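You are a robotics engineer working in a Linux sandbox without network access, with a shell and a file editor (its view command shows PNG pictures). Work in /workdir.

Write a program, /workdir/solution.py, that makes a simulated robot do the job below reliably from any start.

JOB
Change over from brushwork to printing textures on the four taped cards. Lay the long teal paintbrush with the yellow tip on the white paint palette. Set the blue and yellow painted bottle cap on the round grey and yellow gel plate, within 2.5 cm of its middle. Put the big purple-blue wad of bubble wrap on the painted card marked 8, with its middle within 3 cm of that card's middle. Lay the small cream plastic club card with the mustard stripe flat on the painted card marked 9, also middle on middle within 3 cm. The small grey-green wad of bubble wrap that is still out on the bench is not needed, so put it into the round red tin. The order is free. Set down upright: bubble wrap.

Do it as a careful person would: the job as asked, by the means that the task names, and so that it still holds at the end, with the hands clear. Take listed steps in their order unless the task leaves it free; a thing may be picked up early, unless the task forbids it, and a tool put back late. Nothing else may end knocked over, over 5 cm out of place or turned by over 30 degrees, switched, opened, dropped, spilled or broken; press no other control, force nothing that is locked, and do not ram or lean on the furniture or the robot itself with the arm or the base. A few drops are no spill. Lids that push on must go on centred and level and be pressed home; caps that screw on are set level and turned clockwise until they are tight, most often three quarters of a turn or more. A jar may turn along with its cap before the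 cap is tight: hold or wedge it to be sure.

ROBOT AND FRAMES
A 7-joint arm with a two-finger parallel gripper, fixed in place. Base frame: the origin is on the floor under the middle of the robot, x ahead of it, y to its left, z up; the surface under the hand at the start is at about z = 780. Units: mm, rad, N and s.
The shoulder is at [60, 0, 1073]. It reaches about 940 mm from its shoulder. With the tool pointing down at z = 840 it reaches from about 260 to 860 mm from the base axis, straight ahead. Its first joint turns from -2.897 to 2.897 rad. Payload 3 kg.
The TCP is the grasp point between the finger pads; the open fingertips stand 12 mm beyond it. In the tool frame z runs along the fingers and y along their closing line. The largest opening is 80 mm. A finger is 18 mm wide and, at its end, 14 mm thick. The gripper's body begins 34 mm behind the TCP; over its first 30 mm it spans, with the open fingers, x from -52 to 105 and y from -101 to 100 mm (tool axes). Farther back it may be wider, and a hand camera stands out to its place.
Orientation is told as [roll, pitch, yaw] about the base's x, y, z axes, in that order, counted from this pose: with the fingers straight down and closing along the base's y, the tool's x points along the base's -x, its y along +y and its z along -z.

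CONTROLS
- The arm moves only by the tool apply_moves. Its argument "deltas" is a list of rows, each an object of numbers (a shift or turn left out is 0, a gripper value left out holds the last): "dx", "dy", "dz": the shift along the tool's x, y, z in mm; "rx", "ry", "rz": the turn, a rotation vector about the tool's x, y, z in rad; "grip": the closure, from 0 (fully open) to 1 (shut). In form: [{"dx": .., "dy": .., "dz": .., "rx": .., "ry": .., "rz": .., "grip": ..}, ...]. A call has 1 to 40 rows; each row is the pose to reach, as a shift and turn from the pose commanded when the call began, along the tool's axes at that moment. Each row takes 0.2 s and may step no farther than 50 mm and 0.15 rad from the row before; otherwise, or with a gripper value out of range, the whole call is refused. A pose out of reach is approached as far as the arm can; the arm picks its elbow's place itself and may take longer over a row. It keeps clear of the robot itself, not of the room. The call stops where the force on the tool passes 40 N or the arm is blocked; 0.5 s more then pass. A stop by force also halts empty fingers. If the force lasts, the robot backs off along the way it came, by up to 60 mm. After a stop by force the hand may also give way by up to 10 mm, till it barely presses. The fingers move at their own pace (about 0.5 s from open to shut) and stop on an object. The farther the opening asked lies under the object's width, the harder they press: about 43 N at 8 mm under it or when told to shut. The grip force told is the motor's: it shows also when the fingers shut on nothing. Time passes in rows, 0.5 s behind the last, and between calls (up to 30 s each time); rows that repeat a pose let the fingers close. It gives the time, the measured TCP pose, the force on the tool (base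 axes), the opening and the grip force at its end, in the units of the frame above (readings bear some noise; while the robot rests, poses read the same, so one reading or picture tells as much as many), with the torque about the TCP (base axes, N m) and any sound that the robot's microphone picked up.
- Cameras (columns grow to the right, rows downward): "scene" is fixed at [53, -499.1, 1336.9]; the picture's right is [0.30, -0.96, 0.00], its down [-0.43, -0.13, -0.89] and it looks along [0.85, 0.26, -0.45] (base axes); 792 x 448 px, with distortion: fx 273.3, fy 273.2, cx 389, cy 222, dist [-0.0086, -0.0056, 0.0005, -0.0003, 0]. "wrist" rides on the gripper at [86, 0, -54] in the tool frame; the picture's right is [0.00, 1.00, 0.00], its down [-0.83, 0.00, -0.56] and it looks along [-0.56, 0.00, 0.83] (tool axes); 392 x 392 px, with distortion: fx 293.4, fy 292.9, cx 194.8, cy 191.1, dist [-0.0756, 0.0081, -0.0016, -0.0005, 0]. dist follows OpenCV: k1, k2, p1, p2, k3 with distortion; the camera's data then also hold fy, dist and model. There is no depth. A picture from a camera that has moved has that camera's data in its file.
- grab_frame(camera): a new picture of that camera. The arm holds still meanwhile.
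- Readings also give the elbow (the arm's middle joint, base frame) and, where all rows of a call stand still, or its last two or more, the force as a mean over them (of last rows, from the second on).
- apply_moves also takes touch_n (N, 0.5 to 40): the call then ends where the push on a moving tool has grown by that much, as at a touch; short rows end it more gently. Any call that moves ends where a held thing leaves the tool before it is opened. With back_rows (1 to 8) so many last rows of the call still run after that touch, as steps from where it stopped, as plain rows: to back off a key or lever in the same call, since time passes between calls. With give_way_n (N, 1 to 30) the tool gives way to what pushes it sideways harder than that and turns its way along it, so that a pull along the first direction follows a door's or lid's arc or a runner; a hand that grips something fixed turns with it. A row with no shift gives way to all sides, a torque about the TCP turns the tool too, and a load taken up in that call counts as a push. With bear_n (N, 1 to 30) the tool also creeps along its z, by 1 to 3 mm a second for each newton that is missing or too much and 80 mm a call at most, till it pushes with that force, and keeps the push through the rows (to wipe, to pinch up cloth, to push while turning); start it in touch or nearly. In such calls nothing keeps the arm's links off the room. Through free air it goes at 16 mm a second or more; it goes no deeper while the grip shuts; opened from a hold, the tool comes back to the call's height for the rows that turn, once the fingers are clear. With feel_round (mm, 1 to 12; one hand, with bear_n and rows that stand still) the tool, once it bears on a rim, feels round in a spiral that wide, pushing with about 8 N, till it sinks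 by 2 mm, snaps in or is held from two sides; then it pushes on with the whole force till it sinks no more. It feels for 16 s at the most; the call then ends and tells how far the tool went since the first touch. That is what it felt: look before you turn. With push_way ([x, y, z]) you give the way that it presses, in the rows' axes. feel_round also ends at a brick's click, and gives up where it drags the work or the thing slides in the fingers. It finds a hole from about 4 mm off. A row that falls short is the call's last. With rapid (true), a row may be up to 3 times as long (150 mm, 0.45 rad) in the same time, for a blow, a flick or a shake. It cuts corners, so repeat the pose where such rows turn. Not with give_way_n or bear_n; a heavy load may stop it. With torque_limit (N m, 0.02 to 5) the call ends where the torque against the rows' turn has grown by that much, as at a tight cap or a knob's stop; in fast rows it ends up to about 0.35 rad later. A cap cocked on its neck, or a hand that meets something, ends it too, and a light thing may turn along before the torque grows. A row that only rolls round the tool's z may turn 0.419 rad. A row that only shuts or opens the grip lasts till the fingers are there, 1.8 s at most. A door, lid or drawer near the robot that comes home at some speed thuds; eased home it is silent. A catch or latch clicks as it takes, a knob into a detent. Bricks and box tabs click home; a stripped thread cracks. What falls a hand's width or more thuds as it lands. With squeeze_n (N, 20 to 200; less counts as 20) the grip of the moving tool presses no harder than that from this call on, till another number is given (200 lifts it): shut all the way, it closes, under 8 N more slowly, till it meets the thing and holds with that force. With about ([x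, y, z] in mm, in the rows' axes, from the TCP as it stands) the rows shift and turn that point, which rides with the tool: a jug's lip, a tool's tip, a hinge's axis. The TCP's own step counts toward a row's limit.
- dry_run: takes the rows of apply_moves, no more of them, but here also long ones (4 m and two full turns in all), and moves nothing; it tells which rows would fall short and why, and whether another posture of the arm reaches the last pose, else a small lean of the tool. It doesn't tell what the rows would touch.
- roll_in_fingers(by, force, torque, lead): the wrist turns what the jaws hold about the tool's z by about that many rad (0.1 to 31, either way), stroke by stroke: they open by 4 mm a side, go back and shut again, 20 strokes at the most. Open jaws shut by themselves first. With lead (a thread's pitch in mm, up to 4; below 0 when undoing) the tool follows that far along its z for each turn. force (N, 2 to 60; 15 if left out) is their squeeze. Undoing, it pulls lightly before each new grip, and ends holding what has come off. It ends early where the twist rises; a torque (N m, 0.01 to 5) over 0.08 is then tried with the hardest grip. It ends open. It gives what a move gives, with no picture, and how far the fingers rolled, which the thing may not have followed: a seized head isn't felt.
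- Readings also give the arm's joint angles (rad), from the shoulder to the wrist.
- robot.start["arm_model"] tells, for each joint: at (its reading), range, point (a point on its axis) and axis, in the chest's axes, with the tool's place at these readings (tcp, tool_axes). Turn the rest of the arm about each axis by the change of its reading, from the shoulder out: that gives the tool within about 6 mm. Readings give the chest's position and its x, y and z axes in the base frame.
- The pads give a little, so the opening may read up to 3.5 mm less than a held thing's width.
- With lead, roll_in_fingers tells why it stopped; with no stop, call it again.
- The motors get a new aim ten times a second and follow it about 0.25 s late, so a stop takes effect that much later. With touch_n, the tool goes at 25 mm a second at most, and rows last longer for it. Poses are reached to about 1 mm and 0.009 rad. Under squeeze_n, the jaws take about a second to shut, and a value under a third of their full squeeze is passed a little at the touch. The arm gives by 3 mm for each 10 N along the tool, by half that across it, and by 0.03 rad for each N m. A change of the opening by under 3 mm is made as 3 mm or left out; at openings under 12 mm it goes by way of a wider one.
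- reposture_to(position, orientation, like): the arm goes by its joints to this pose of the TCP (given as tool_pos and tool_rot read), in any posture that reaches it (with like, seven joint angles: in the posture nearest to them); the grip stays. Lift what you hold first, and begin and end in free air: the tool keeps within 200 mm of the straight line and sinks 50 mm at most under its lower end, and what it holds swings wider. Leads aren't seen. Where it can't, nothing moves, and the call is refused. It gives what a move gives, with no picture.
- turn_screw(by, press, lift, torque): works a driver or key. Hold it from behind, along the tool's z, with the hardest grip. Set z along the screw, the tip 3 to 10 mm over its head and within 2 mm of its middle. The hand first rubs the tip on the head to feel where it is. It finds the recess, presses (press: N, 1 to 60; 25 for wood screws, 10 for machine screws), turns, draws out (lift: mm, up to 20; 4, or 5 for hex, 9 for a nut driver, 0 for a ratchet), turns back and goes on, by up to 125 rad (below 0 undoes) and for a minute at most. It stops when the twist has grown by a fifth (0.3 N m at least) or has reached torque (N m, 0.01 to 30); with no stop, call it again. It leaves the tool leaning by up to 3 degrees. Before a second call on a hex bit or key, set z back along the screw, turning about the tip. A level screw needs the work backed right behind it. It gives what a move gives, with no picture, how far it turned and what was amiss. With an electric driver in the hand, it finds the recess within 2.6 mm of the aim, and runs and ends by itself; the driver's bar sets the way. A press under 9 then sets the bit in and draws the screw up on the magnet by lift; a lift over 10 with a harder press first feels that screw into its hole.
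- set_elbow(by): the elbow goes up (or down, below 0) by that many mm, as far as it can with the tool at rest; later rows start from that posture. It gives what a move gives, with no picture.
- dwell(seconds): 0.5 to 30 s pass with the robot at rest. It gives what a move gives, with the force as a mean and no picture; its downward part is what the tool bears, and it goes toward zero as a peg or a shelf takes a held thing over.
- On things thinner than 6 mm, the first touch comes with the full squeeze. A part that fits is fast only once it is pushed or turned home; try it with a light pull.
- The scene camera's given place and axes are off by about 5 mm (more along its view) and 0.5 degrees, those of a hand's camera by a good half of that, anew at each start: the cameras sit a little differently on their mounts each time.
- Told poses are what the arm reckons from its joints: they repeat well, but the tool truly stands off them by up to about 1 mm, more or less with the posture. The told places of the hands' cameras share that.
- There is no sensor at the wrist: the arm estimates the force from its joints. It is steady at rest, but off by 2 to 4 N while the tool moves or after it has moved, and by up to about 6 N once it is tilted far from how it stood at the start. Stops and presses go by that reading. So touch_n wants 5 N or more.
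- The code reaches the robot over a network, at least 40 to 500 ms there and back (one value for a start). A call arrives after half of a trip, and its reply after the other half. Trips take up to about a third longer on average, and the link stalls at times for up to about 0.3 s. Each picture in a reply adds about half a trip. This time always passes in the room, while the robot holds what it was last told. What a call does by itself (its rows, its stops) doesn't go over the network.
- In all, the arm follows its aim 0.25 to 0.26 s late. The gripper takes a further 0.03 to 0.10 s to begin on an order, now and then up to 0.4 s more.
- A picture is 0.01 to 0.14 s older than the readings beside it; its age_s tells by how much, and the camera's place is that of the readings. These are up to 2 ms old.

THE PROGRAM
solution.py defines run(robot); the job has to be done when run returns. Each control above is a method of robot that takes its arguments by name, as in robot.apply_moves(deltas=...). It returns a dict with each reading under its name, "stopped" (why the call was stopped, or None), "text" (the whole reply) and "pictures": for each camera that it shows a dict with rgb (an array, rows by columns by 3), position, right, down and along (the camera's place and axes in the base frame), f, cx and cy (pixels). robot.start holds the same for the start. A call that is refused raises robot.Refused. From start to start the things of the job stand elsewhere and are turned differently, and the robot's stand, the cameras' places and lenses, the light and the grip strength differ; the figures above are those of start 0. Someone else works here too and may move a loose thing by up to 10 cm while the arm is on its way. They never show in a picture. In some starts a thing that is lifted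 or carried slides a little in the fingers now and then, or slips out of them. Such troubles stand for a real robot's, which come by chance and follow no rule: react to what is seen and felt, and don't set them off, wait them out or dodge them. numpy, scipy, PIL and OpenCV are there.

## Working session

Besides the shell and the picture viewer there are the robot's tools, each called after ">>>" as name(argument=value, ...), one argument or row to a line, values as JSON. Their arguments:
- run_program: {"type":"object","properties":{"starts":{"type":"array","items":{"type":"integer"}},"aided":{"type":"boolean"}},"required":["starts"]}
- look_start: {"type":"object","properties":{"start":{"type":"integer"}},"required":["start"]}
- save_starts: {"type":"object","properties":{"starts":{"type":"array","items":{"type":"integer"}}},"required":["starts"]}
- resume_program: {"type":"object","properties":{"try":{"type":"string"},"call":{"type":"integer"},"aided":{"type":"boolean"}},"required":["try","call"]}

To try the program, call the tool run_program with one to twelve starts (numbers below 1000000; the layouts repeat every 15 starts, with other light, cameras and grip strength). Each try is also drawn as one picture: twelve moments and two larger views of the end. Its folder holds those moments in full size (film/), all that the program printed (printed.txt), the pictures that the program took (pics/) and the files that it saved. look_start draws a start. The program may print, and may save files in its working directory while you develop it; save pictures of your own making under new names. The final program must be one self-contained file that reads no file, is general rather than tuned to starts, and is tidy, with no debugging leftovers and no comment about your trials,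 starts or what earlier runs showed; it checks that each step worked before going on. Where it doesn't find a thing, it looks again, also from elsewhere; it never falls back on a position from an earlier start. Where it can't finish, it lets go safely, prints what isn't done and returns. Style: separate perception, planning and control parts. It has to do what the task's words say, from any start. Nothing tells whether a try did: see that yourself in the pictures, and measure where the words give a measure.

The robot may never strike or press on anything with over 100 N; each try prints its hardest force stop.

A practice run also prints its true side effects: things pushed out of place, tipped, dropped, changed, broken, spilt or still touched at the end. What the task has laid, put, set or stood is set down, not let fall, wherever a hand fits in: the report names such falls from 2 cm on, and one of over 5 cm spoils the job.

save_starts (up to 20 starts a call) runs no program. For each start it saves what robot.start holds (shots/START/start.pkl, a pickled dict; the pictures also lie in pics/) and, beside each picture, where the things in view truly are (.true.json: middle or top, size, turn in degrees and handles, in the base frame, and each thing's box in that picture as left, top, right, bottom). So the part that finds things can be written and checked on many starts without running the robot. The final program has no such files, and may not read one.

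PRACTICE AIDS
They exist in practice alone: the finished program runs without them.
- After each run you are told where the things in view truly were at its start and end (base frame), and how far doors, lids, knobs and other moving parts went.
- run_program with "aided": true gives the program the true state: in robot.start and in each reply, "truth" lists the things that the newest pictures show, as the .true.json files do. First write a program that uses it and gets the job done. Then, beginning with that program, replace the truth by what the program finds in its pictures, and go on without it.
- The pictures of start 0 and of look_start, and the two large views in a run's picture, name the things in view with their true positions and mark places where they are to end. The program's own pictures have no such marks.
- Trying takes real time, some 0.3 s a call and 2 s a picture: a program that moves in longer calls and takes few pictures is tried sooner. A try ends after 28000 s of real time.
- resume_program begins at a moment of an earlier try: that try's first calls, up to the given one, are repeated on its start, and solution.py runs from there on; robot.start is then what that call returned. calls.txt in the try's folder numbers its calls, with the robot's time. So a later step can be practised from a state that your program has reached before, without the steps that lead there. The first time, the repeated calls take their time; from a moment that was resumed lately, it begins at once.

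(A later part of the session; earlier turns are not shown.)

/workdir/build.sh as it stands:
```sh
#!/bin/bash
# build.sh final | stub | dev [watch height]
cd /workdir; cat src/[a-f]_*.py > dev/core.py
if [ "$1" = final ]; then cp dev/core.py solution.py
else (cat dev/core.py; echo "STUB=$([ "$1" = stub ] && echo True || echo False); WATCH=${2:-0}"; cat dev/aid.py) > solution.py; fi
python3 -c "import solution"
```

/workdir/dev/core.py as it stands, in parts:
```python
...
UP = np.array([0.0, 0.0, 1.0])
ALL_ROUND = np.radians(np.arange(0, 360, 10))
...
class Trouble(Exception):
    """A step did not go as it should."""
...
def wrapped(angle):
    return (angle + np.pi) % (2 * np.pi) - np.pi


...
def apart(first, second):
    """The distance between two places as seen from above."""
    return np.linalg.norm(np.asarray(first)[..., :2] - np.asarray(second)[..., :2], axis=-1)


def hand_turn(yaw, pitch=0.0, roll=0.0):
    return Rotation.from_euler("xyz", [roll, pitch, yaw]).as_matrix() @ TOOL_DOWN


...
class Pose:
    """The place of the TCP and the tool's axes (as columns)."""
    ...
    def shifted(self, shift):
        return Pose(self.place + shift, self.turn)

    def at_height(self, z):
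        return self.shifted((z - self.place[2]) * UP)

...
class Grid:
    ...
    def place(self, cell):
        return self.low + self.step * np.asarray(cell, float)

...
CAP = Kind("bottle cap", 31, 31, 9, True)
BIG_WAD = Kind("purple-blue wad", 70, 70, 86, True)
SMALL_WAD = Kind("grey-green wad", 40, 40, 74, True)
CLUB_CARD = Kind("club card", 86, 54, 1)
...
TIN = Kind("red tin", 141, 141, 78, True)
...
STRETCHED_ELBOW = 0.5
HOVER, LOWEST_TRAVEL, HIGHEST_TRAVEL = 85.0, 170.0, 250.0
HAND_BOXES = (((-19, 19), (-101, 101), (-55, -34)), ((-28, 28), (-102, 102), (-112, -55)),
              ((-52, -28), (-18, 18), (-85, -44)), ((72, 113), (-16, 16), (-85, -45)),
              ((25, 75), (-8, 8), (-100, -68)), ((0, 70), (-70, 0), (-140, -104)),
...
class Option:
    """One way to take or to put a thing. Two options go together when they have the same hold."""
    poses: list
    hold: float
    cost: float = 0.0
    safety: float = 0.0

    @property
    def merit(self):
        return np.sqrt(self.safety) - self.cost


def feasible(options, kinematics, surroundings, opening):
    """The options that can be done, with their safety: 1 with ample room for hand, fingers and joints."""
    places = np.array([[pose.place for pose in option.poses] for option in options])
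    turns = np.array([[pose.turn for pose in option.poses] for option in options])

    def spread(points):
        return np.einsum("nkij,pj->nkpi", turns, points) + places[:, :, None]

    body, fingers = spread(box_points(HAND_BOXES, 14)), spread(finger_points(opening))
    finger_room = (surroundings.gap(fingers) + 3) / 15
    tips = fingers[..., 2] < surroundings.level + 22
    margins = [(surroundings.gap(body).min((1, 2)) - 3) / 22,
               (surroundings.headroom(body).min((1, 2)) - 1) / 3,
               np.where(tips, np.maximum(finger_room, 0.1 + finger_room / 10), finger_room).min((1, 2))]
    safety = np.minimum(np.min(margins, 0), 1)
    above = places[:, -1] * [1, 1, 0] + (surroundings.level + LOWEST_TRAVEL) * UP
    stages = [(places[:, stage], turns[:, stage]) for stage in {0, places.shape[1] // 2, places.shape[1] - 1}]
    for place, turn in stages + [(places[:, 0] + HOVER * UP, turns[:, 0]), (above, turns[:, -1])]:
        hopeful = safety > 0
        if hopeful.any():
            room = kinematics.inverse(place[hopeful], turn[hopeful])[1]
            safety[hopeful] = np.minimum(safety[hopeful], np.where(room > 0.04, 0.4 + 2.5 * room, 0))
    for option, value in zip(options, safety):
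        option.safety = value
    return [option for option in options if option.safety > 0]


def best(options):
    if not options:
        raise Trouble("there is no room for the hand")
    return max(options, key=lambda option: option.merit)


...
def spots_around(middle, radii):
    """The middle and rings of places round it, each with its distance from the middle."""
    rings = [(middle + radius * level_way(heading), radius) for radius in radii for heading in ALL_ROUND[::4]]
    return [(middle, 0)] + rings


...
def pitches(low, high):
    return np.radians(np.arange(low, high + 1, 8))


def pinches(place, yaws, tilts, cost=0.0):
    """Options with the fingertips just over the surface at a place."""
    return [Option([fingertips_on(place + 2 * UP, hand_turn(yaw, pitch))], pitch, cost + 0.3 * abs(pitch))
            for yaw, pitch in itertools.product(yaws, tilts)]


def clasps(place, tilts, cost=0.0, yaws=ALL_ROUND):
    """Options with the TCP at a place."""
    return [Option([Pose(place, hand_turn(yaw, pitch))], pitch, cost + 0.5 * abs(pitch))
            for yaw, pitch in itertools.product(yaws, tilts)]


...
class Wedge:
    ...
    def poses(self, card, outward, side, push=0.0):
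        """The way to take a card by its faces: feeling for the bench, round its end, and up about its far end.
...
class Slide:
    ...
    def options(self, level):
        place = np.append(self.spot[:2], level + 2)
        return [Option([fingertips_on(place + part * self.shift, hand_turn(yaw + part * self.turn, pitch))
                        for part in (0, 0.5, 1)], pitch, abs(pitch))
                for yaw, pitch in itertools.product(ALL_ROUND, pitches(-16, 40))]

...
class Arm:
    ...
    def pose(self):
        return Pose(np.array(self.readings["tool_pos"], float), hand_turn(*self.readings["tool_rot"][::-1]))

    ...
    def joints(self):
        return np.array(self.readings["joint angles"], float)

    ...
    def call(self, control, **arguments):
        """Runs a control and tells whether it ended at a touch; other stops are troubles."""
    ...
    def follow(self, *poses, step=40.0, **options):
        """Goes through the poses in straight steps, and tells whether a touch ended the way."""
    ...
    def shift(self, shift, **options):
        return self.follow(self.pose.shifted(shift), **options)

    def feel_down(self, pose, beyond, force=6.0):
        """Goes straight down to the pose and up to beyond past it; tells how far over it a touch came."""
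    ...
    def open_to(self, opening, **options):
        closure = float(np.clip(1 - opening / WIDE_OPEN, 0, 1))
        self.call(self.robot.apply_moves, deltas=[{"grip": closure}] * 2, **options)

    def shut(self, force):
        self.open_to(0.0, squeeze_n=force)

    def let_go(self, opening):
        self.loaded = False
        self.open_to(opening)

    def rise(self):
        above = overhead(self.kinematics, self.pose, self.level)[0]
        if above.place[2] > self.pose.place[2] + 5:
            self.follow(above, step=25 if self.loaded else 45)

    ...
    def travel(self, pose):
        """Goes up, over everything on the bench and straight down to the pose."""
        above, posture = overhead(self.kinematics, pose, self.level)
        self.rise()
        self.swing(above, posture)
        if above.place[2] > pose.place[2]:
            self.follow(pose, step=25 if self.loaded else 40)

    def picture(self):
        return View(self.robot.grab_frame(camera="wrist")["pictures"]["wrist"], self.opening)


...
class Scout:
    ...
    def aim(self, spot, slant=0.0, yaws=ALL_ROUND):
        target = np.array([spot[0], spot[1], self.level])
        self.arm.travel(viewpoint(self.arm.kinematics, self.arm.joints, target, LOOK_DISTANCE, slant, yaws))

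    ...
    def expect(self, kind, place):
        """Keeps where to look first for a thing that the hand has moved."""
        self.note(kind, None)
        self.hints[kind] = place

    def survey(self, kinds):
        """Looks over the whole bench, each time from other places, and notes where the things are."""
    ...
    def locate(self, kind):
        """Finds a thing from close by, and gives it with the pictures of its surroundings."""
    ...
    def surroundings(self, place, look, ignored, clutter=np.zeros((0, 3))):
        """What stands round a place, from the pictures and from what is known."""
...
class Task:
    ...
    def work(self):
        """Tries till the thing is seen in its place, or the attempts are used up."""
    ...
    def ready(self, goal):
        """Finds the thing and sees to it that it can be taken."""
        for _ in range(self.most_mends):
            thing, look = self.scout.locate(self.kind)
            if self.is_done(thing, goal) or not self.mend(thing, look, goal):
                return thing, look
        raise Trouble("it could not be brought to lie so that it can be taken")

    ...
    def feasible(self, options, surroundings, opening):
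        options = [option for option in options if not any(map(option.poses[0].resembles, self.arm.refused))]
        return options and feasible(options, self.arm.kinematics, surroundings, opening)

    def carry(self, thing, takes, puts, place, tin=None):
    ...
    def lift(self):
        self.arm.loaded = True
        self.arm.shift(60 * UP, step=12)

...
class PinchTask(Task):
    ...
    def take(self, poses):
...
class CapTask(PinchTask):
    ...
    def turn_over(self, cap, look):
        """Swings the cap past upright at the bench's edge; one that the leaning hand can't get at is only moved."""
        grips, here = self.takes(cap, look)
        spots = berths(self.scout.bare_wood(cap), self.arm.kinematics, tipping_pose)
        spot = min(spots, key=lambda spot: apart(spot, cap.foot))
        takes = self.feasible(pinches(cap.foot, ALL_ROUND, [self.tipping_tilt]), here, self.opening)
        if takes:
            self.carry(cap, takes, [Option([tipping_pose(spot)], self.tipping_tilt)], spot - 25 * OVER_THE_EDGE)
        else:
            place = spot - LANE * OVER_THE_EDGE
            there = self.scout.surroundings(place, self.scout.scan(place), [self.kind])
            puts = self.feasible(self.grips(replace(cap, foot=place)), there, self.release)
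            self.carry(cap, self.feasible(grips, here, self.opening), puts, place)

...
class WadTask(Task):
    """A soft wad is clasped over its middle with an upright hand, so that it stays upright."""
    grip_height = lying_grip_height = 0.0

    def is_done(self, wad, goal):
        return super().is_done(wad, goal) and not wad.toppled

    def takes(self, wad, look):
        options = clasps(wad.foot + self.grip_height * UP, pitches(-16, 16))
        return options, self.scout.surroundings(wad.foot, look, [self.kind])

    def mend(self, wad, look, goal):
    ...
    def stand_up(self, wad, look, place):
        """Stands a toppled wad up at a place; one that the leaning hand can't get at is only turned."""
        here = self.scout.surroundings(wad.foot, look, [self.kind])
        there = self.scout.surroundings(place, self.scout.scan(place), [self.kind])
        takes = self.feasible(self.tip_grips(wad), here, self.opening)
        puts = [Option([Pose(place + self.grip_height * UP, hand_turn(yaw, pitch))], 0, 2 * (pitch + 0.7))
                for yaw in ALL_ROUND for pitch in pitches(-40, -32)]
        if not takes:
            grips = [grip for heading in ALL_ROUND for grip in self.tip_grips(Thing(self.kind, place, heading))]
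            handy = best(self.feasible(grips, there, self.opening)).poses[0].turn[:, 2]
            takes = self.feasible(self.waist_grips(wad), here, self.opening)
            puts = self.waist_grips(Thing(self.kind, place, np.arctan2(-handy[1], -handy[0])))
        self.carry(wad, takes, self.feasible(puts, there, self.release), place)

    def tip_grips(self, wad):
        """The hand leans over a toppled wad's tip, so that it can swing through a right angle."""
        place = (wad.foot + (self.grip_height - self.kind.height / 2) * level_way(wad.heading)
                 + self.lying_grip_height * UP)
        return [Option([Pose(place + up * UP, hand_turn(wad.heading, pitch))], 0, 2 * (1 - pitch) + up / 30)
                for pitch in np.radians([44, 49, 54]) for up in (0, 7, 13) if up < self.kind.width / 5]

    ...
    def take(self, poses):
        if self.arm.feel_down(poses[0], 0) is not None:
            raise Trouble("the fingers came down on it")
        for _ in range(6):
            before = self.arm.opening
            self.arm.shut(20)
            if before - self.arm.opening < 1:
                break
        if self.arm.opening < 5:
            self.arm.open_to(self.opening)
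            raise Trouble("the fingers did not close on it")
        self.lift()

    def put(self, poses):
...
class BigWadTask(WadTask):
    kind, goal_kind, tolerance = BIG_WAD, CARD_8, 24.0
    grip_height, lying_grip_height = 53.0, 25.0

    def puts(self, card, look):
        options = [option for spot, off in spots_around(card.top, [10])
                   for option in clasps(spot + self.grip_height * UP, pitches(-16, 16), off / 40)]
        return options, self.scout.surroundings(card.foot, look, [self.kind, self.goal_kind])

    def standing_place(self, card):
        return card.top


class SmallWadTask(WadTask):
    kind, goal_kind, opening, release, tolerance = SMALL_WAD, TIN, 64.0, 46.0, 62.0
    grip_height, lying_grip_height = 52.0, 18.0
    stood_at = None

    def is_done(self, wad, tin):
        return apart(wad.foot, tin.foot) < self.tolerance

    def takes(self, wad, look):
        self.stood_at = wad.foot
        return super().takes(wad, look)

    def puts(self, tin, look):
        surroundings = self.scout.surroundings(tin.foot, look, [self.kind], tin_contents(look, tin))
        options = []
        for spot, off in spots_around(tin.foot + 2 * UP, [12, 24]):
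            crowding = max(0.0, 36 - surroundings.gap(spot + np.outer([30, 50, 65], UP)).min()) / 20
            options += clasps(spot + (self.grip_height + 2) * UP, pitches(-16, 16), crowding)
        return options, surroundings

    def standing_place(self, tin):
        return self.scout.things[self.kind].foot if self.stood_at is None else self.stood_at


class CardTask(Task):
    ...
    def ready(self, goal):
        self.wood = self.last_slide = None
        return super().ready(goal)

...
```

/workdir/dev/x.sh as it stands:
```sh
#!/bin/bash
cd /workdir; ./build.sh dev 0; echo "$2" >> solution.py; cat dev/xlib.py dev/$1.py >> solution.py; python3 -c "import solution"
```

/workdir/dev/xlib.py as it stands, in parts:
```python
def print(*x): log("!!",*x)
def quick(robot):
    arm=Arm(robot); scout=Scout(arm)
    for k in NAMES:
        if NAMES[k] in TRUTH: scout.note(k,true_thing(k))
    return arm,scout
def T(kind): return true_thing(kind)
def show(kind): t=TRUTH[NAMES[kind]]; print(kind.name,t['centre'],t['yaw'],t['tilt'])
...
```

View /workdir/view/m.png

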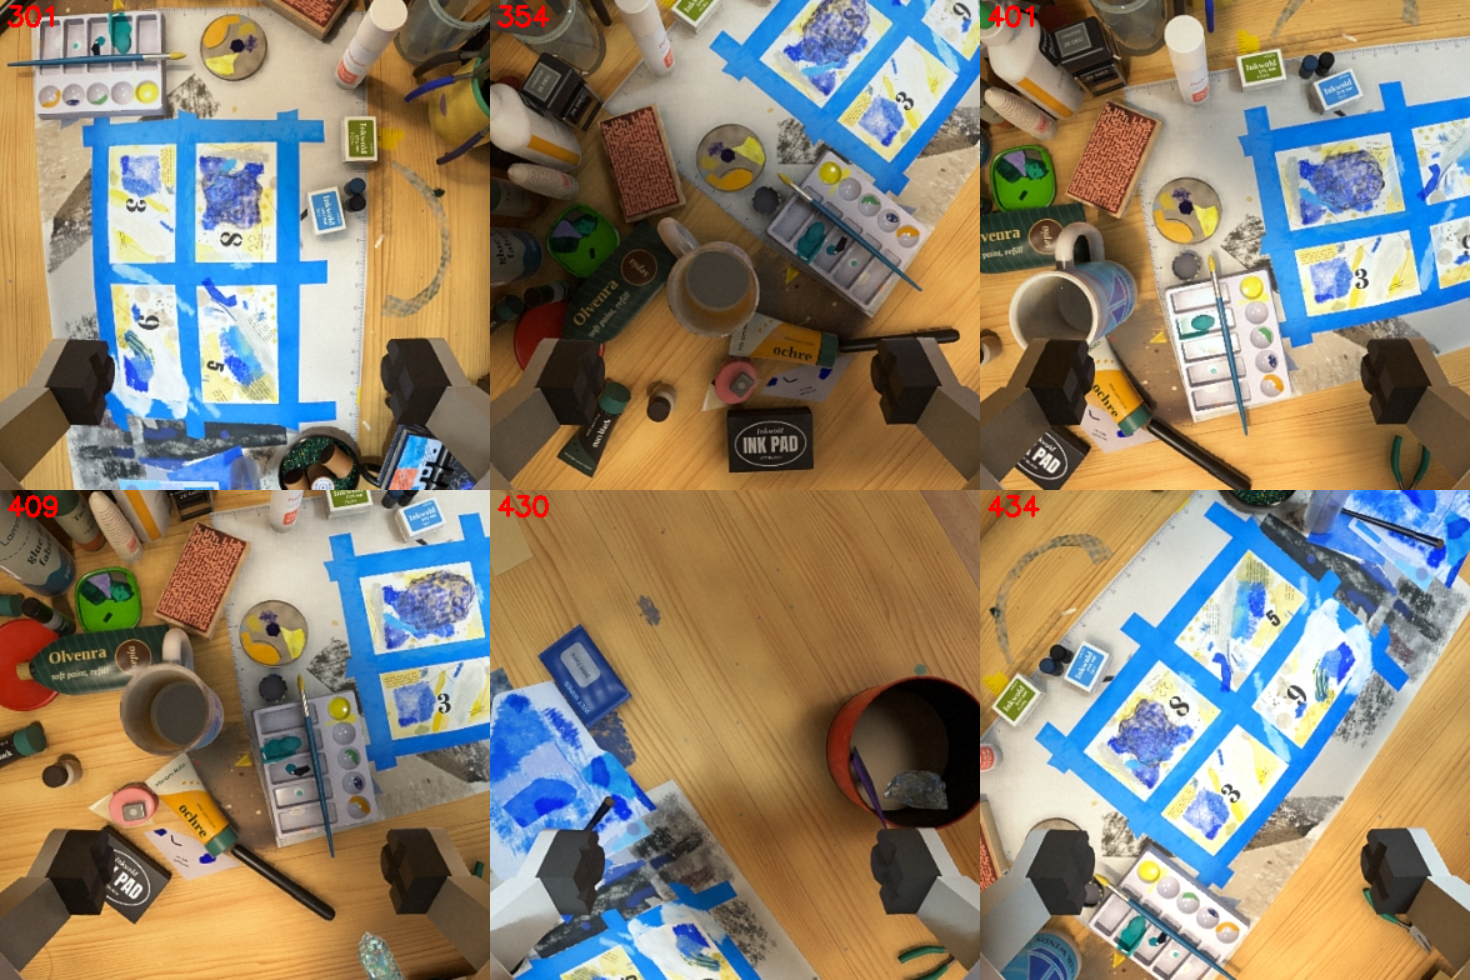

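```bash
cd /workdir && cat dev/xlib.py && cat > dev/x10.py <<'EOF'
def _run(robot):
    arm,scout=quick(robot); task=SmallWadTask(arm,scout); N=NAMES[SMALL_WAD]
    home=None
    for h,rel,off in TRIALS:
        if home is None: scout.aim((413,322)); arm.picture(); home=np.array([*TRUTH[N]['centre'][:2],780.])
        t=TRUTH[N]
        if t['tilt']>30: print('toppled'); break
        c=np.array([*t['centre'][:2],780.]); yaw=wrapped(2*np.radians(t['yaw']+rel))/2
        turn=hand_turn(yaw); pose=Pose(c+h*UP+off*turn[:,0],turn)
        arm.open_to(64); arm.follow(arm.pose.at_height(max(arm.pose.place[2],900))); 
        if apart(arm.pose.place,pose.place)>60 or arm.pose.place[2]>950: arm.travel(pose.at_height(900))
        arm.follow(pose.at_height(900),pose.at_height(860),pose,step=20)
        ws=[]
        for _ in range(6):
            b=arm.opening; arm.shut(20); ws.append(arm.opening)
            if b-arm.opening<1: break
        arm.loaded=True
        try:
            arm.shift(12*UP,step=6); arm.call(robot.dwell,seconds=4); arm.picture()
            t=TRUTH[N]; d=turn.T@(np.array(t['centre'])-arm.pose.place)
            print(f'h{h} rel{rel} off{off}',ws,'->',arm.opening,'x %.0f sunk %.0f tilt %d rel %d'%(d[0],d[2]-(h-37),t['tilt'],(np.degrees(yaw)-t['yaw'])%180))
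            arm.feel_down(pose.shifted((home-c)*[1,1,0]),1.5,force=5)
        except Trouble as e: print(f'h{h} rel{rel} off{off}',ws,e)
        arm.let_go(50); arm.shift(70*UP,step=20); arm.picture()
EOF
dev/x.sh x10 "TRIALS=[(h,rel,off) for h in (44,48,53) for rel,off in ((158,0),(166,0),(150,0),(160,3),(160,-3),(20,3),(45,-3),(120,3),(120,-3),(140,0))]"
```

```text
def print(*x): log("!!",*x)
def quick(robot):
    arm=Arm(robot); scout=Scout(arm)
    for k in NAMES:
        if NAMES[k] in TRUTH: scout.note(k,true_thing(k))
    return arm,scout
def T(kind): return true_thing(kind)
def show(kind): t=TRUTH[NAMES[kind]]; print(kind.name,t['centre'],t['yaw'],t['tilt'])
def card_to(arm,scout,place,heading,flip=False):
    task=CardTask(arm,scout); card,look=scout.locate(CLUB_CARD); task.mend(card,look,None)
    take=best(task.feasible(*task.takes(card,look),task.opening)); task.fetch(card,take)
    poses=laying_poses(np.array(place,float),level_way(heading),take.hold*(-1 if flip else 1))
    arm.travel(poses[0].shifted(HOVER*UP)); task.put(poses); arm.open_to(80); show(CLUB_CARD)
```

>>> run_program(
  starts=[105],
  aided=true,
)

```text
start 105: the program ran to its end; ended at 769 s after 418 calls; force stops 0; side effects: none; picture: runs/044_start105/film.png
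truly, at the start (base frame, mm): round paintbrush middle [682.0, 92.0, 787.0], turned 75.0 degrees; paint palette middle [675.0, 247.0, 788.0], turned -89.0 degrees; large painted bottle cap middle [449.0, 432.0, 784.0], turned -19.0 degrees; round gel plate middle [824.0, 265.0, 784.0], turned -90.0 degrees; blue bubble wrap wad middle [470.0, 161.0, 823.0], turned -89.0 degrees; number 8 card top [825.0, 93.0, 782.0], turned -90.0 degrees; green bubble wrap wad middle [413.0, 322.0, 817.0], turned 20.0 degrees; red scrap tin middle [416.0, -172.0, 819.0], turned -18.0 degrees; plastic club card middle [380.0, 137.0, 797.0], turned -90.0 degrees; number 9 card top [728.0, -62.0, 782.0], turned -90.0 degrees; purple stencil middle [470.0, -175.0, 845.0], turned -1.0 degrees; grey bubble wrap wad middle [425.0, -131.0, 821.0], turned -12.0 degrees; teal pliers middle [471.0, 67.0, 784.0], turned -105.0 degrees; pliers handle middle [487.0, 82.0, 784.0], turned to 4.4 degrees (shut 0.0, open 40.0)
truly, at the end (base frame, mm): round paintbrush middle [682.0, 92.0, 787.0], turned 75.0 degrees; paint palette middle [675.0, 247.0, 788.0], turned -89.0 degrees; large painted bottle cap middle [449.0, 432.0, 784.0], turned -19.0 degrees; round gel plate middle [824.0, 265.0, 784.0], turned -90.0 degrees; blue bubble wrap wad middle [470.0, 161.0, 823.0], turned -89.0 degrees; number 8 card top [825.0, 93.0, 782.0], turned -90.0 degrees; green bubble wrap wad middle [410.0, 327.0, 817.0], turned 10.0 degrees; red scrap tin middle [416.0, -172.0, 819.0], turned -18.0 degrees; plastic club card middle [380.0, 137.0, 797.0], turned -90.0 degrees; number 9 card top [728.0, -62.0, 782.0], turned -90.0 degrees; black marker middle [553.0, 302.0, 788.0], turned -137.0 degrees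; washi tape roll middle [380.0, 150.0, 788.0], turned -90.0 degrees; ochre paint tube cap middle [613.0, 360.0, 799.0], turned 118.0 degrees; white paper scrap middle [604.0, 404.0, 780.0], its own corners [[570.0, 409.0, 780.0], [578.0, 344.0, 780.0], [633.0, 420.0, 780.0], [633.0, 447.0, 780.0]], 100% lying open; ochre paint tube middle [657.0, 384.0, 791.0], turned 118.0 degrees; pliers handle middle [487.0, 82.0, 784.0], turned to 4.4 degrees (shut 0.0, open 40.0)
truly, parts that move: pliers handle turns from 0 (shut) to 40 (open) degrees: 4.4 at the start, 4.4 to 4.4 on the way, 4.4 at the end
```

```bash
cd /workdir && cp dev/final_v1.py solution.py; grep '^!!' runs/044_start105/log.txt
```

```text
!! h44 rel158 off0 [31.1, 27.2, 27.1] -> 27.1 x 1 sunk -0 tilt 0 rel 157
!! h44 rel166 off0 [31.3, 27.5, 27.5] -> 27.5 x 1 sunk -0 tilt 0 rel 166
!! h44 rel150 off0 [26.5, 26.2] -> 26.1 x 1 sunk -0 tilt 0 rel 149
!! h44 rel160 off3 [31.4, 27.3, 27.2] -> 27.3 x -2 sunk -0 tilt 1 rel 160
!! h44 rel160 off-3 [31.1, 27.2, 27.2] -> 27.2 x 3 sunk 0 tilt 1 rel 159
!! h44 rel20 off3 [27.4, 26.3, 26.3] -> 26.3 x -2 sunk 1 tilt 0 rel 20
!! h44 rel45 off-3 [23.9, 23.6] -> 23.6 x 6 sunk -1 tilt 4 rel 56
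!! h44 rel120 off3 [21.7, 20.0, 20.0] -> 19.6 x -1 sunk 2 tilt 3 rel 115
!! h44 rel120 off-3 [20.6, 19.9] -> 19.7 x 4 sunk 1 tilt 3 rel 115
!! h44 rel140 off0 [28.0, 21.0, 20.3] -> 20.1 x 2 sunk 0 tilt 4 rel 118
!! h48 rel158 off0 [27.1, 26.8] -> 26.8 x 1 sunk -0 tilt 0 rel 157
!! h48 rel166 off0 [31.3, 25.0, 23.4, 23.3] -> 20.6 x 8 sunk 0 tilt 10 rel 125
!! h48 rel150 off0 [28.1, 20.7, 20.2] -> 19.3 x 4 sunk 0 tilt 6 rel 119
!! h48 rel160 off3 [31.1, 27.5, 27.5] -> 27.2 x -4 sunk 0 tilt 1 rel 159
!! h48 rel160 off-3 [27.5, 27.1] -> 27.1 x 3 sunk 0 tilt 0 rel 160
!! h48 rel20 off3 [26.7, 25.9] -> 25.9 x -2 sunk -0 tilt 1 rel 16
!! h48 rel45 off-3 [28.2, 25.1, 25.0] -> 25.0 x 3 sunk -0 tilt 0 rel 45
!! h48 rel120 off3 [20.7, 19.5, 19.5] -> 19.1 x -2 sunk 0 tilt 3 rel 115
!! h48 rel120 off-3 [22.3, 19.2, 19.1] -> 19.0 x 5 sunk 1 tilt 3 rel 114
!! h48 rel140 off0 [22.1, 20.0, 20.0] -> 19.3 x -5 sunk 1 tilt 4 rel 119
!! h53 rel158 off0 [30.6, 26.5, 26.4] -> 25.5 x -0 sunk 1 tilt 2 rel 154
!! h53 rel166 off0 [27.8, 21.4, 21.0] -> 19.1 x -7 sunk 1 tilt 8 rel 125
!! h53 rel150 off0 [20.2, 19.5] -> 18.5 x -3 sunk 1 tilt 9 rel 119
!! h53 rel160 off3 [29.7, 26.4, 26.4] -> 26.4 x -3 sunk -0 tilt 0 rel 158
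!! h53 rel160 off-3 [30.6, 26.7, 26.5] -> 17.3 x 1 sunk 5 tilt 3 rel 115
!! h53 rel20 off3 [28.5, 25.2, 25.2] -> 25.2 x -5 sunk -0 tilt 0 rel 12
!! h53 rel45 off-3 [23.9, 18.1, 18.1] -> 18.1 x 11 sunk 0 tilt 2 rel 79
!! h53 rel120 off3 [20.6, 18.5, 18.5] -> 18.2 x -3 sunk -0 tilt 2 rel 115
!! h53 rel120 off-3 [20.5, 18.4, 18.4] -> 18.0 x 4 sunk 0 tilt 3 rel 115
!! h53 rel140 off0 [19.8, 18.5, 18.5] -> 18.2 x 5 sunk 0 tilt 4 rel 117
```

```bash
cd /workdir && python3 - <<'EOF'
import glob,re
for f in sorted(glob.glob('/workdir/runs/0[2-4]*/log.txt')):
    L=open(f).read().split('\n'); cur=None; ws=[]
    for i,l in enumerate(L):
        if l.startswith('=='): cur=l.split(' cpu')[0][3:]; ws=[]
        if cur and 'purple' in cur:
            m=re.search(r'^\d+ apply (\[.*?\]) (\[.*?\]) F .* w ([\d.]+) ([\d.]+) (.*)',l)
            if m and 'squeeze' in l: ws.append(float(m[3]))
            elif m and ws:
                t=L[i-1] if '*' in L[i-1] else ''
                mm=re.search(r'blue\[(.*?)\] y(\S+) t(\d+)',t)
                if mm:
                    c=[float(x) for x in mm[1].split(',')]; p=eval(m[1]); r=[float(x) for x in m[2].strip('[]').split()]
                    print(f.split('/')[3][:3],f.split('/')[3][9:],ws[-1],'->',m[3],'d %.0f %.0f %.0f'%tuple(a-b for a,b in zip(c,p)),'pitch',r[1],'rel %d'%((r[2]*57.3-float(mm[2]))%180),'t',mm[3],'SLIP' if any('slipped' in x for x in L[i:i+10]) else '')
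                ws=[]
EOF
for s in 039_start100 040_start110; do awk '{print $1,$2,$4}' runs/$s/calls.txt | awk 'NR>1{printf "%s:%s(%.1f) ", $1, substr($3,1,1), $2-p} {p=$2}' | sed 's/[0-9]*:g([0-9.]*) /g /g' | grep -o ' 1[5-9][0-9]:.* 21[0-9]:' | fold -w 220; echo; done
```

```text
020 39 37.6 -> 38.0 d 8 1 -12 pitch -0.14 rel 1 t 1 SLIP
020 47 45.1 -> 42.3 d 3 4 -15 pitch -0.14 rel 143 t 12 
020 48 40.3 -> 40.3 d -1 -2 -10 pitch -0.28 rel 92 t 1 
020 53 40.9 -> 40.9 d -1 -3 -11 pitch 0.0 rel 176 t 1 
021 39 35.0 -> 35.0 d -1 -19 1 pitch 0.95 rel 93 t 100 
022 54 41.6 -> 40.2 d -6 -4 -11 pitch -0.14 rel 175 t 3 
022 55 39.5 -> 39.5 d -2 -4 -9 pitch -0.15 rel 76 t 1 
022 56 44.2 -> 42.6 d 2 4 -12 pitch 0.0 rel 165 t 4 
022 57 38.9 -> 38.0 d 5 -3 -12 pitch 0.0 rel 4 t 7 
022 58 36.5 -> 36.5 d -14 -6 -8 pitch -0.14 rel 84 t 1 
022 59 37.3 -> 37.5 d -11 -2 -10 pitch 0.01 rel 1 t 2 
032 39 39.9 -> 39.9 d 2 -4 -10 pitch -0.14 rel 178 t 1 
032 55 43.5 -> 41.4 d -6 -2 -9 pitch -0.13 rel 170 t 3 
032 60 39.8 -> 39.8 d 2 1 -9 pitch -0.0 rel 88 t 1 
032 61 38.7 -> 37.8 d -3 -0 -14 pitch -0.0 rel 6 t 9 
032 62 39.7 -> 38.3 d 1 2 -13 pitch 0.0 rel 3 t 7 
032 64 38.2 -> 38.2 d 15 7 -10 pitch 0.0 rel 3 t 3 
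034 66 40.7 -> 39.8 d 2 10 1 pitch 0.95 rel 21 t 109 
034 67 39.5 -> 39.5 d 10 -8 -3 pitch 0.94 rel 83 t 114 
035 65 39.5 -> 39.4 d 1 11 -7 pitch 0.94 rel 16 t 105 
035 67 39.5 -> 39.5 d 10 -2 1 pitch 0.76 rel 87 t 102 
035 68 38.7 -> 38.4 d 4 -12 -6 pitch 0.94 rel 18 t 106 
035 69 39.6 -> 39.6 d -2 11 1 pitch 0.94 rel 83 t 104 
036 65 38.7 -> 38.7 d 0 2 -11 pitch 0.0 rel 87 t 1 
036 67 42.4 -> 42.4 d -3 2 -10 pitch -0.0 rel 30 t 2 
036 68 39.3 -> 39.0 d 7 -2 -9 pitch -0.0 rel 7 t 2 
036 70 39.5 -> 39.5 d 0 -0 -9 pitch -0.14 rel 77 t 2 
036 71 43.6 -> 41.0 d 4 4 -13 pitch 0.0 rel 167 t 7 
036 72 37.5 -> 37.8 d 7 -2 -11 pitch -0.0 rel 3 t 3 
037 65 39.0 -> 39.0 d 0 2 -9 pitch 0.0 rel 87 t 1 
037 71 43.0 -> 40.9 d 5 4 -13 pitch 0.0 rel 167 t 6 
037 72 37.5 -> 37.5 d 9 -2 -10 pitch 0.0 rel 2 t 2 
037 73 37.4 -> 36.7 d -4 -2 -13 pitch -0.14 rel 83 t 8 
038 67 36.9 -> 36.9 d -13 2 -13 pitch 0.0 rel 3 t 2 
038 71 43.2 -> 41.2 d 4 4 -13 pitch -0.0 rel 166 t 6 
038 72 37.5 -> 38.1 d 9 -2 -12 pitch -0.0 rel 3 t 3 
038 73 37.4 -> 37.4 d -9 -4 -9 pitch -0.14 rel 84 t 1 
041 105 38.5 -> 38.8 d 2 1 -10 pitch 0.0 rel 88 t 1 
 150:a(3.1) 151:a(4.0) 152:a(2.7) 153:a(3.4) 154:a(1.1) 155:a(1.1) 156:a(2.7) 157:a(2.0) 158:r(1.8) 159:a(1.6) 160:a(1.1) 161:r(2.1) g 163:a(1.2) g 165:a(1.4) g 167:a(1.3) g 169:a(2.0) g 171:r(9.1) g 173:a(1.3) g 175:a(1
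.9) g 177:a(2.0) g 179:a(1.9) g 181:r(5.8) g 183:a(1.3) g 185:a(2.0) g 187:a(1.2) g 189:a(2.0) g 191:r(9.6) g 193:a(2.0) g 195:a(2.0) g 197:a(1.2) g 199:a(2.0) g 201:r(7.2) 202:a(1.6) g 204:a(2.6) 205:a(4.0) 206:a(2.7) 2
07:a(3.4) 208:a(1.1) 209:a(1.1) 210:a(2.0) 211:a(2.2) 212:r(5.3) 213:a(1.8) 214:a(4.1) 215:a(1.4) 216:a(1.9) 217:a(1.2) 218:a(1.4) 219:

 151:a(3.0) 152:a(4.0) 153:a(2.9) 154:a(2.9) 155:a(1.2) 156:a(1.2) 157:a(2.0) 158:a(2.1) 159:r(1.7) 160:a(1.7) 161:a(1.2) 162:r(3.0) g 164:a(1.3) g 166:a(2.1) g 168:a(2.2) g 170:a(1.5) g 172:r(12.3) g 174:a(1.3) g 176:a(
1.5) g 178:a(1.3) g 180:a(1.4) g 182:r(12.5) 183:a(1.4) g 185:a(3.6) 186:a(4.0) 187:a(2.8) 188:a(2.9) 189:a(1.2) 190:a(1.2) 191:a(1.2) 192:a(2.6) 193:a(2.1) 194:r(3.5) 195:a(1.8) 196:a(4.2) 197:a(1.4) 198:a(2.1) 199:a(1.
2) 200:a(1.4) 201:a(1.2) 202:r(3.1) g 204:a(1.4) g 206:a(1.6) g 208:a(1.4) g 210:a(1.8) g 212:r(7.7) g 214:a(2.8) g 216:a(1.8) g 218:
```

```bash
cd /workdir && cp -r src dev/src_v1 && python3 - <<'EOF'
def sub(path, old, new):
    s = open(path).read()
    assert s.count(old) == 1, (path, old, s.count(old))
    open(path, 'w').write(s.replace(old, new))

sub('src/d_plan.py', '''def clasps(place, tilts, cost=0.0, yaws=ALL_ROUND):
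    """Options with the TCP at a place."""
    return [Option([Pose(place, hand_turn(yaw, pitch))], pitch, cost + 0.5 * abs(pitch))
            for yaw, pitch in itertools.product(yaws, tilts)]
''', '''def clasps(foot, heights, cost=0.0):
    """Options with the TCP over a wad's foot; the lower it is, the less the wad tapers between the pads."""
    return [Option([Pose(foot + height * UP, hand_turn(yaw, pitch))], (height, pitch),
                   cost + 0.5 * abs(pitch) + (height - min(heights)) / 25)
            for height, yaw, pitch in itertools.product(heights, ALL_ROUND, pitches(-16, 16))]
''')
sub('src/d_plan.py', '''    hold: float
''', '''    hold: float | tuple
''')
sub('src/d_plan.py', '''HOVER, LOWEST_TRAVEL, HIGHEST_TRAVEL = 85.0, 170.0, 250.0
''', '''HOVER, LOWEST_TRAVEL, HIGHEST_TRAVEL = 85.0, 170.0, 250.0
GRAZING = 0.1
''')
sub('src/d_plan.py', '''    """The options that can be done, with their safety: 1 with ample room for hand, fingers and joints."""
''', '''    """The options that can be done, with their safety: 1 with ample room for hand, fingers and joints.

    Fingertips feel their way, so an option in which they may graze a low thing is kept as a last resort.
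    """
''')
sub('src/d_plan.py', 'np.maximum(finger_room, 0.1 + finger_room / 10)', 'np.maximum(finger_room, GRAZING * (1 + finger_room))')

f='src/f_job.py'
sub(f, '''        return options and feasible(options, self.arm.kinematics, surroundings, opening)
''', '''        return [option for first in range(0, len(options), 1000)
                for option in feasible(options[first:first + 1000], self.arm.kinematics, surroundings, opening)]
''')
sub(f, '''        takes = self.feasible(pinches(cap.foot, ALL_ROUND, [self.tipping_tilt]), here, self.opening)
        if takes:
''', '''        takes = self.feasible(pinches(cap.foot, ALL_ROUND, [self.tipping_tilt]), here, self.opening)
        if any(take.safety > GRAZING and not any(map(take.poses[0].closes_like, self.missed)) for take in takes):
''')
sub(f, '''    grip_height = lying_grip_height = 0.0
''', '''    grip_heights, lying_grip_height = (), 0.0
''')
sub(f, '''        options = clasps(wad.foot + self.grip_height * UP, pitches(-16, 16))
        return options, self.scout.surroundings(wad.foot, look, [self.kind])
''', '''        return clasps(wad.foot, self.grip_heights), self.scout.surroundings(wad.foot, look, [self.kind])
''')
sub(f, 'Pose(place + self.grip_height * UP, hand_turn(yaw, pitch))', 'Pose(place + min(self.grip_heights) * UP, hand_turn(yaw, pitch))')
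sub(f, '(self.grip_height - self.kind.height / 2)', '(min(self.grip_heights) - self.kind.height / 2)')
sub(f, '''        if self.arm.opening < 5:
            self.arm.open_to(self.opening)
            raise Trouble("the fingers did not close on it")
        self.lift()
''', '''        held = self.arm.opening
        if held < 5:
            self.arm.open_to(self.opening)
            raise Trouble("the fingers did not close on it")
        self.lift()
        if self.arm.opening < 0.93 * held:
            self.put(poses)
            raise Trouble("it crept in the fingers")
''')
sub(f, 'grip_height, lying_grip_height = 53.0, 25.0', 'grip_heights, lying_grip_height = (53.0,), 25.0')
sub(f, '''        options = [option for spot, off in spots_around(card.top, [10])
                   for option in clasps(spot + self.grip_height * UP, pitches(-16, 16), off / 40)]
''', '''        options = [option for spot, off in spots_around(card.top, [10])
                   for option in clasps(spot, self.grip_heights, off / 40)]
''')
sub(f, 'grip_height, lying_grip_height = 52.0, 18.0', 'grip_heights, lying_grip_height = (44.0, 52.0), 18.0')
sub(f, 'clasps(spot + (self.grip_height + 2) * UP, pitches(-16, 16), crowding)', 'clasps(spot + 2 * UP, self.grip_heights, crowding)')
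EOF
cat > dev/x11.py <<'EOF'
def _clasps(place,tilts): return [Option([Pose(place,hand_turn(y,p))],p) for y in ALL_ROUND for p in tilts]
def lay(arm,scout,task,rng):
    kind=task.kind; thing,look=scout.locate(kind); sur=scout.surroundings(thing.foot,look,[kind]); op=task.opening
    pose=best(feasible(_clasps(thing.foot+47*UP,np.radians([-32])),arm.kinematics,sur,op)).poses[0]
    opts=feasible(_clasps(thing.foot+30*UP,np.radians([48])),arm.kinematics,sur,op); opts=[o for o in opts if o.safety>0.4] or opts
    put=opts[rng.integers(len(opts))].poses[0]
    arm.open_to(op); arm.travel(pose.shifted(HOVER*UP)); task.take([pose])
    arm.travel(put.shifted(HOVER*UP)); arm.feel_down(put,10,force=5); arm.let_go(op); arm.shift(70*UP,step=14); arm.open_to(80)
    show(kind); scout.expect(kind,thing.foot)
def _run(robot):
    arm,scout=quick(robot); scout.survey([SMALL_WAD,BIG_WAD,TIN,CAP,CLUB_CARD]); rng=np.random.default_rng(S)
    task=SmallWadTask(arm,scout)
    for _ in range(LAYS):
        try:
            lay(arm,scout,task,rng); task.ready(scout.things[TIN]); print('stood'); show(SMALL_WAD)
        except Trouble as e: print('failed',e); arm.let_go(80); arm.rise(); show(SMALL_WAD)
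    task.work(); print('wad:',task.trouble); show(task.kind)
EOF
dev/x.sh x11 "import os; S=int('0'+os.getcwd().partition('start')[2]); LAYS=3 if S in (105,111) else 0"; awk 'length>120{print FNR": "length}' dev/core.py; grep -n "grip_height\b" dev/core.py | grep -v lying
```

```text
(no output)
```

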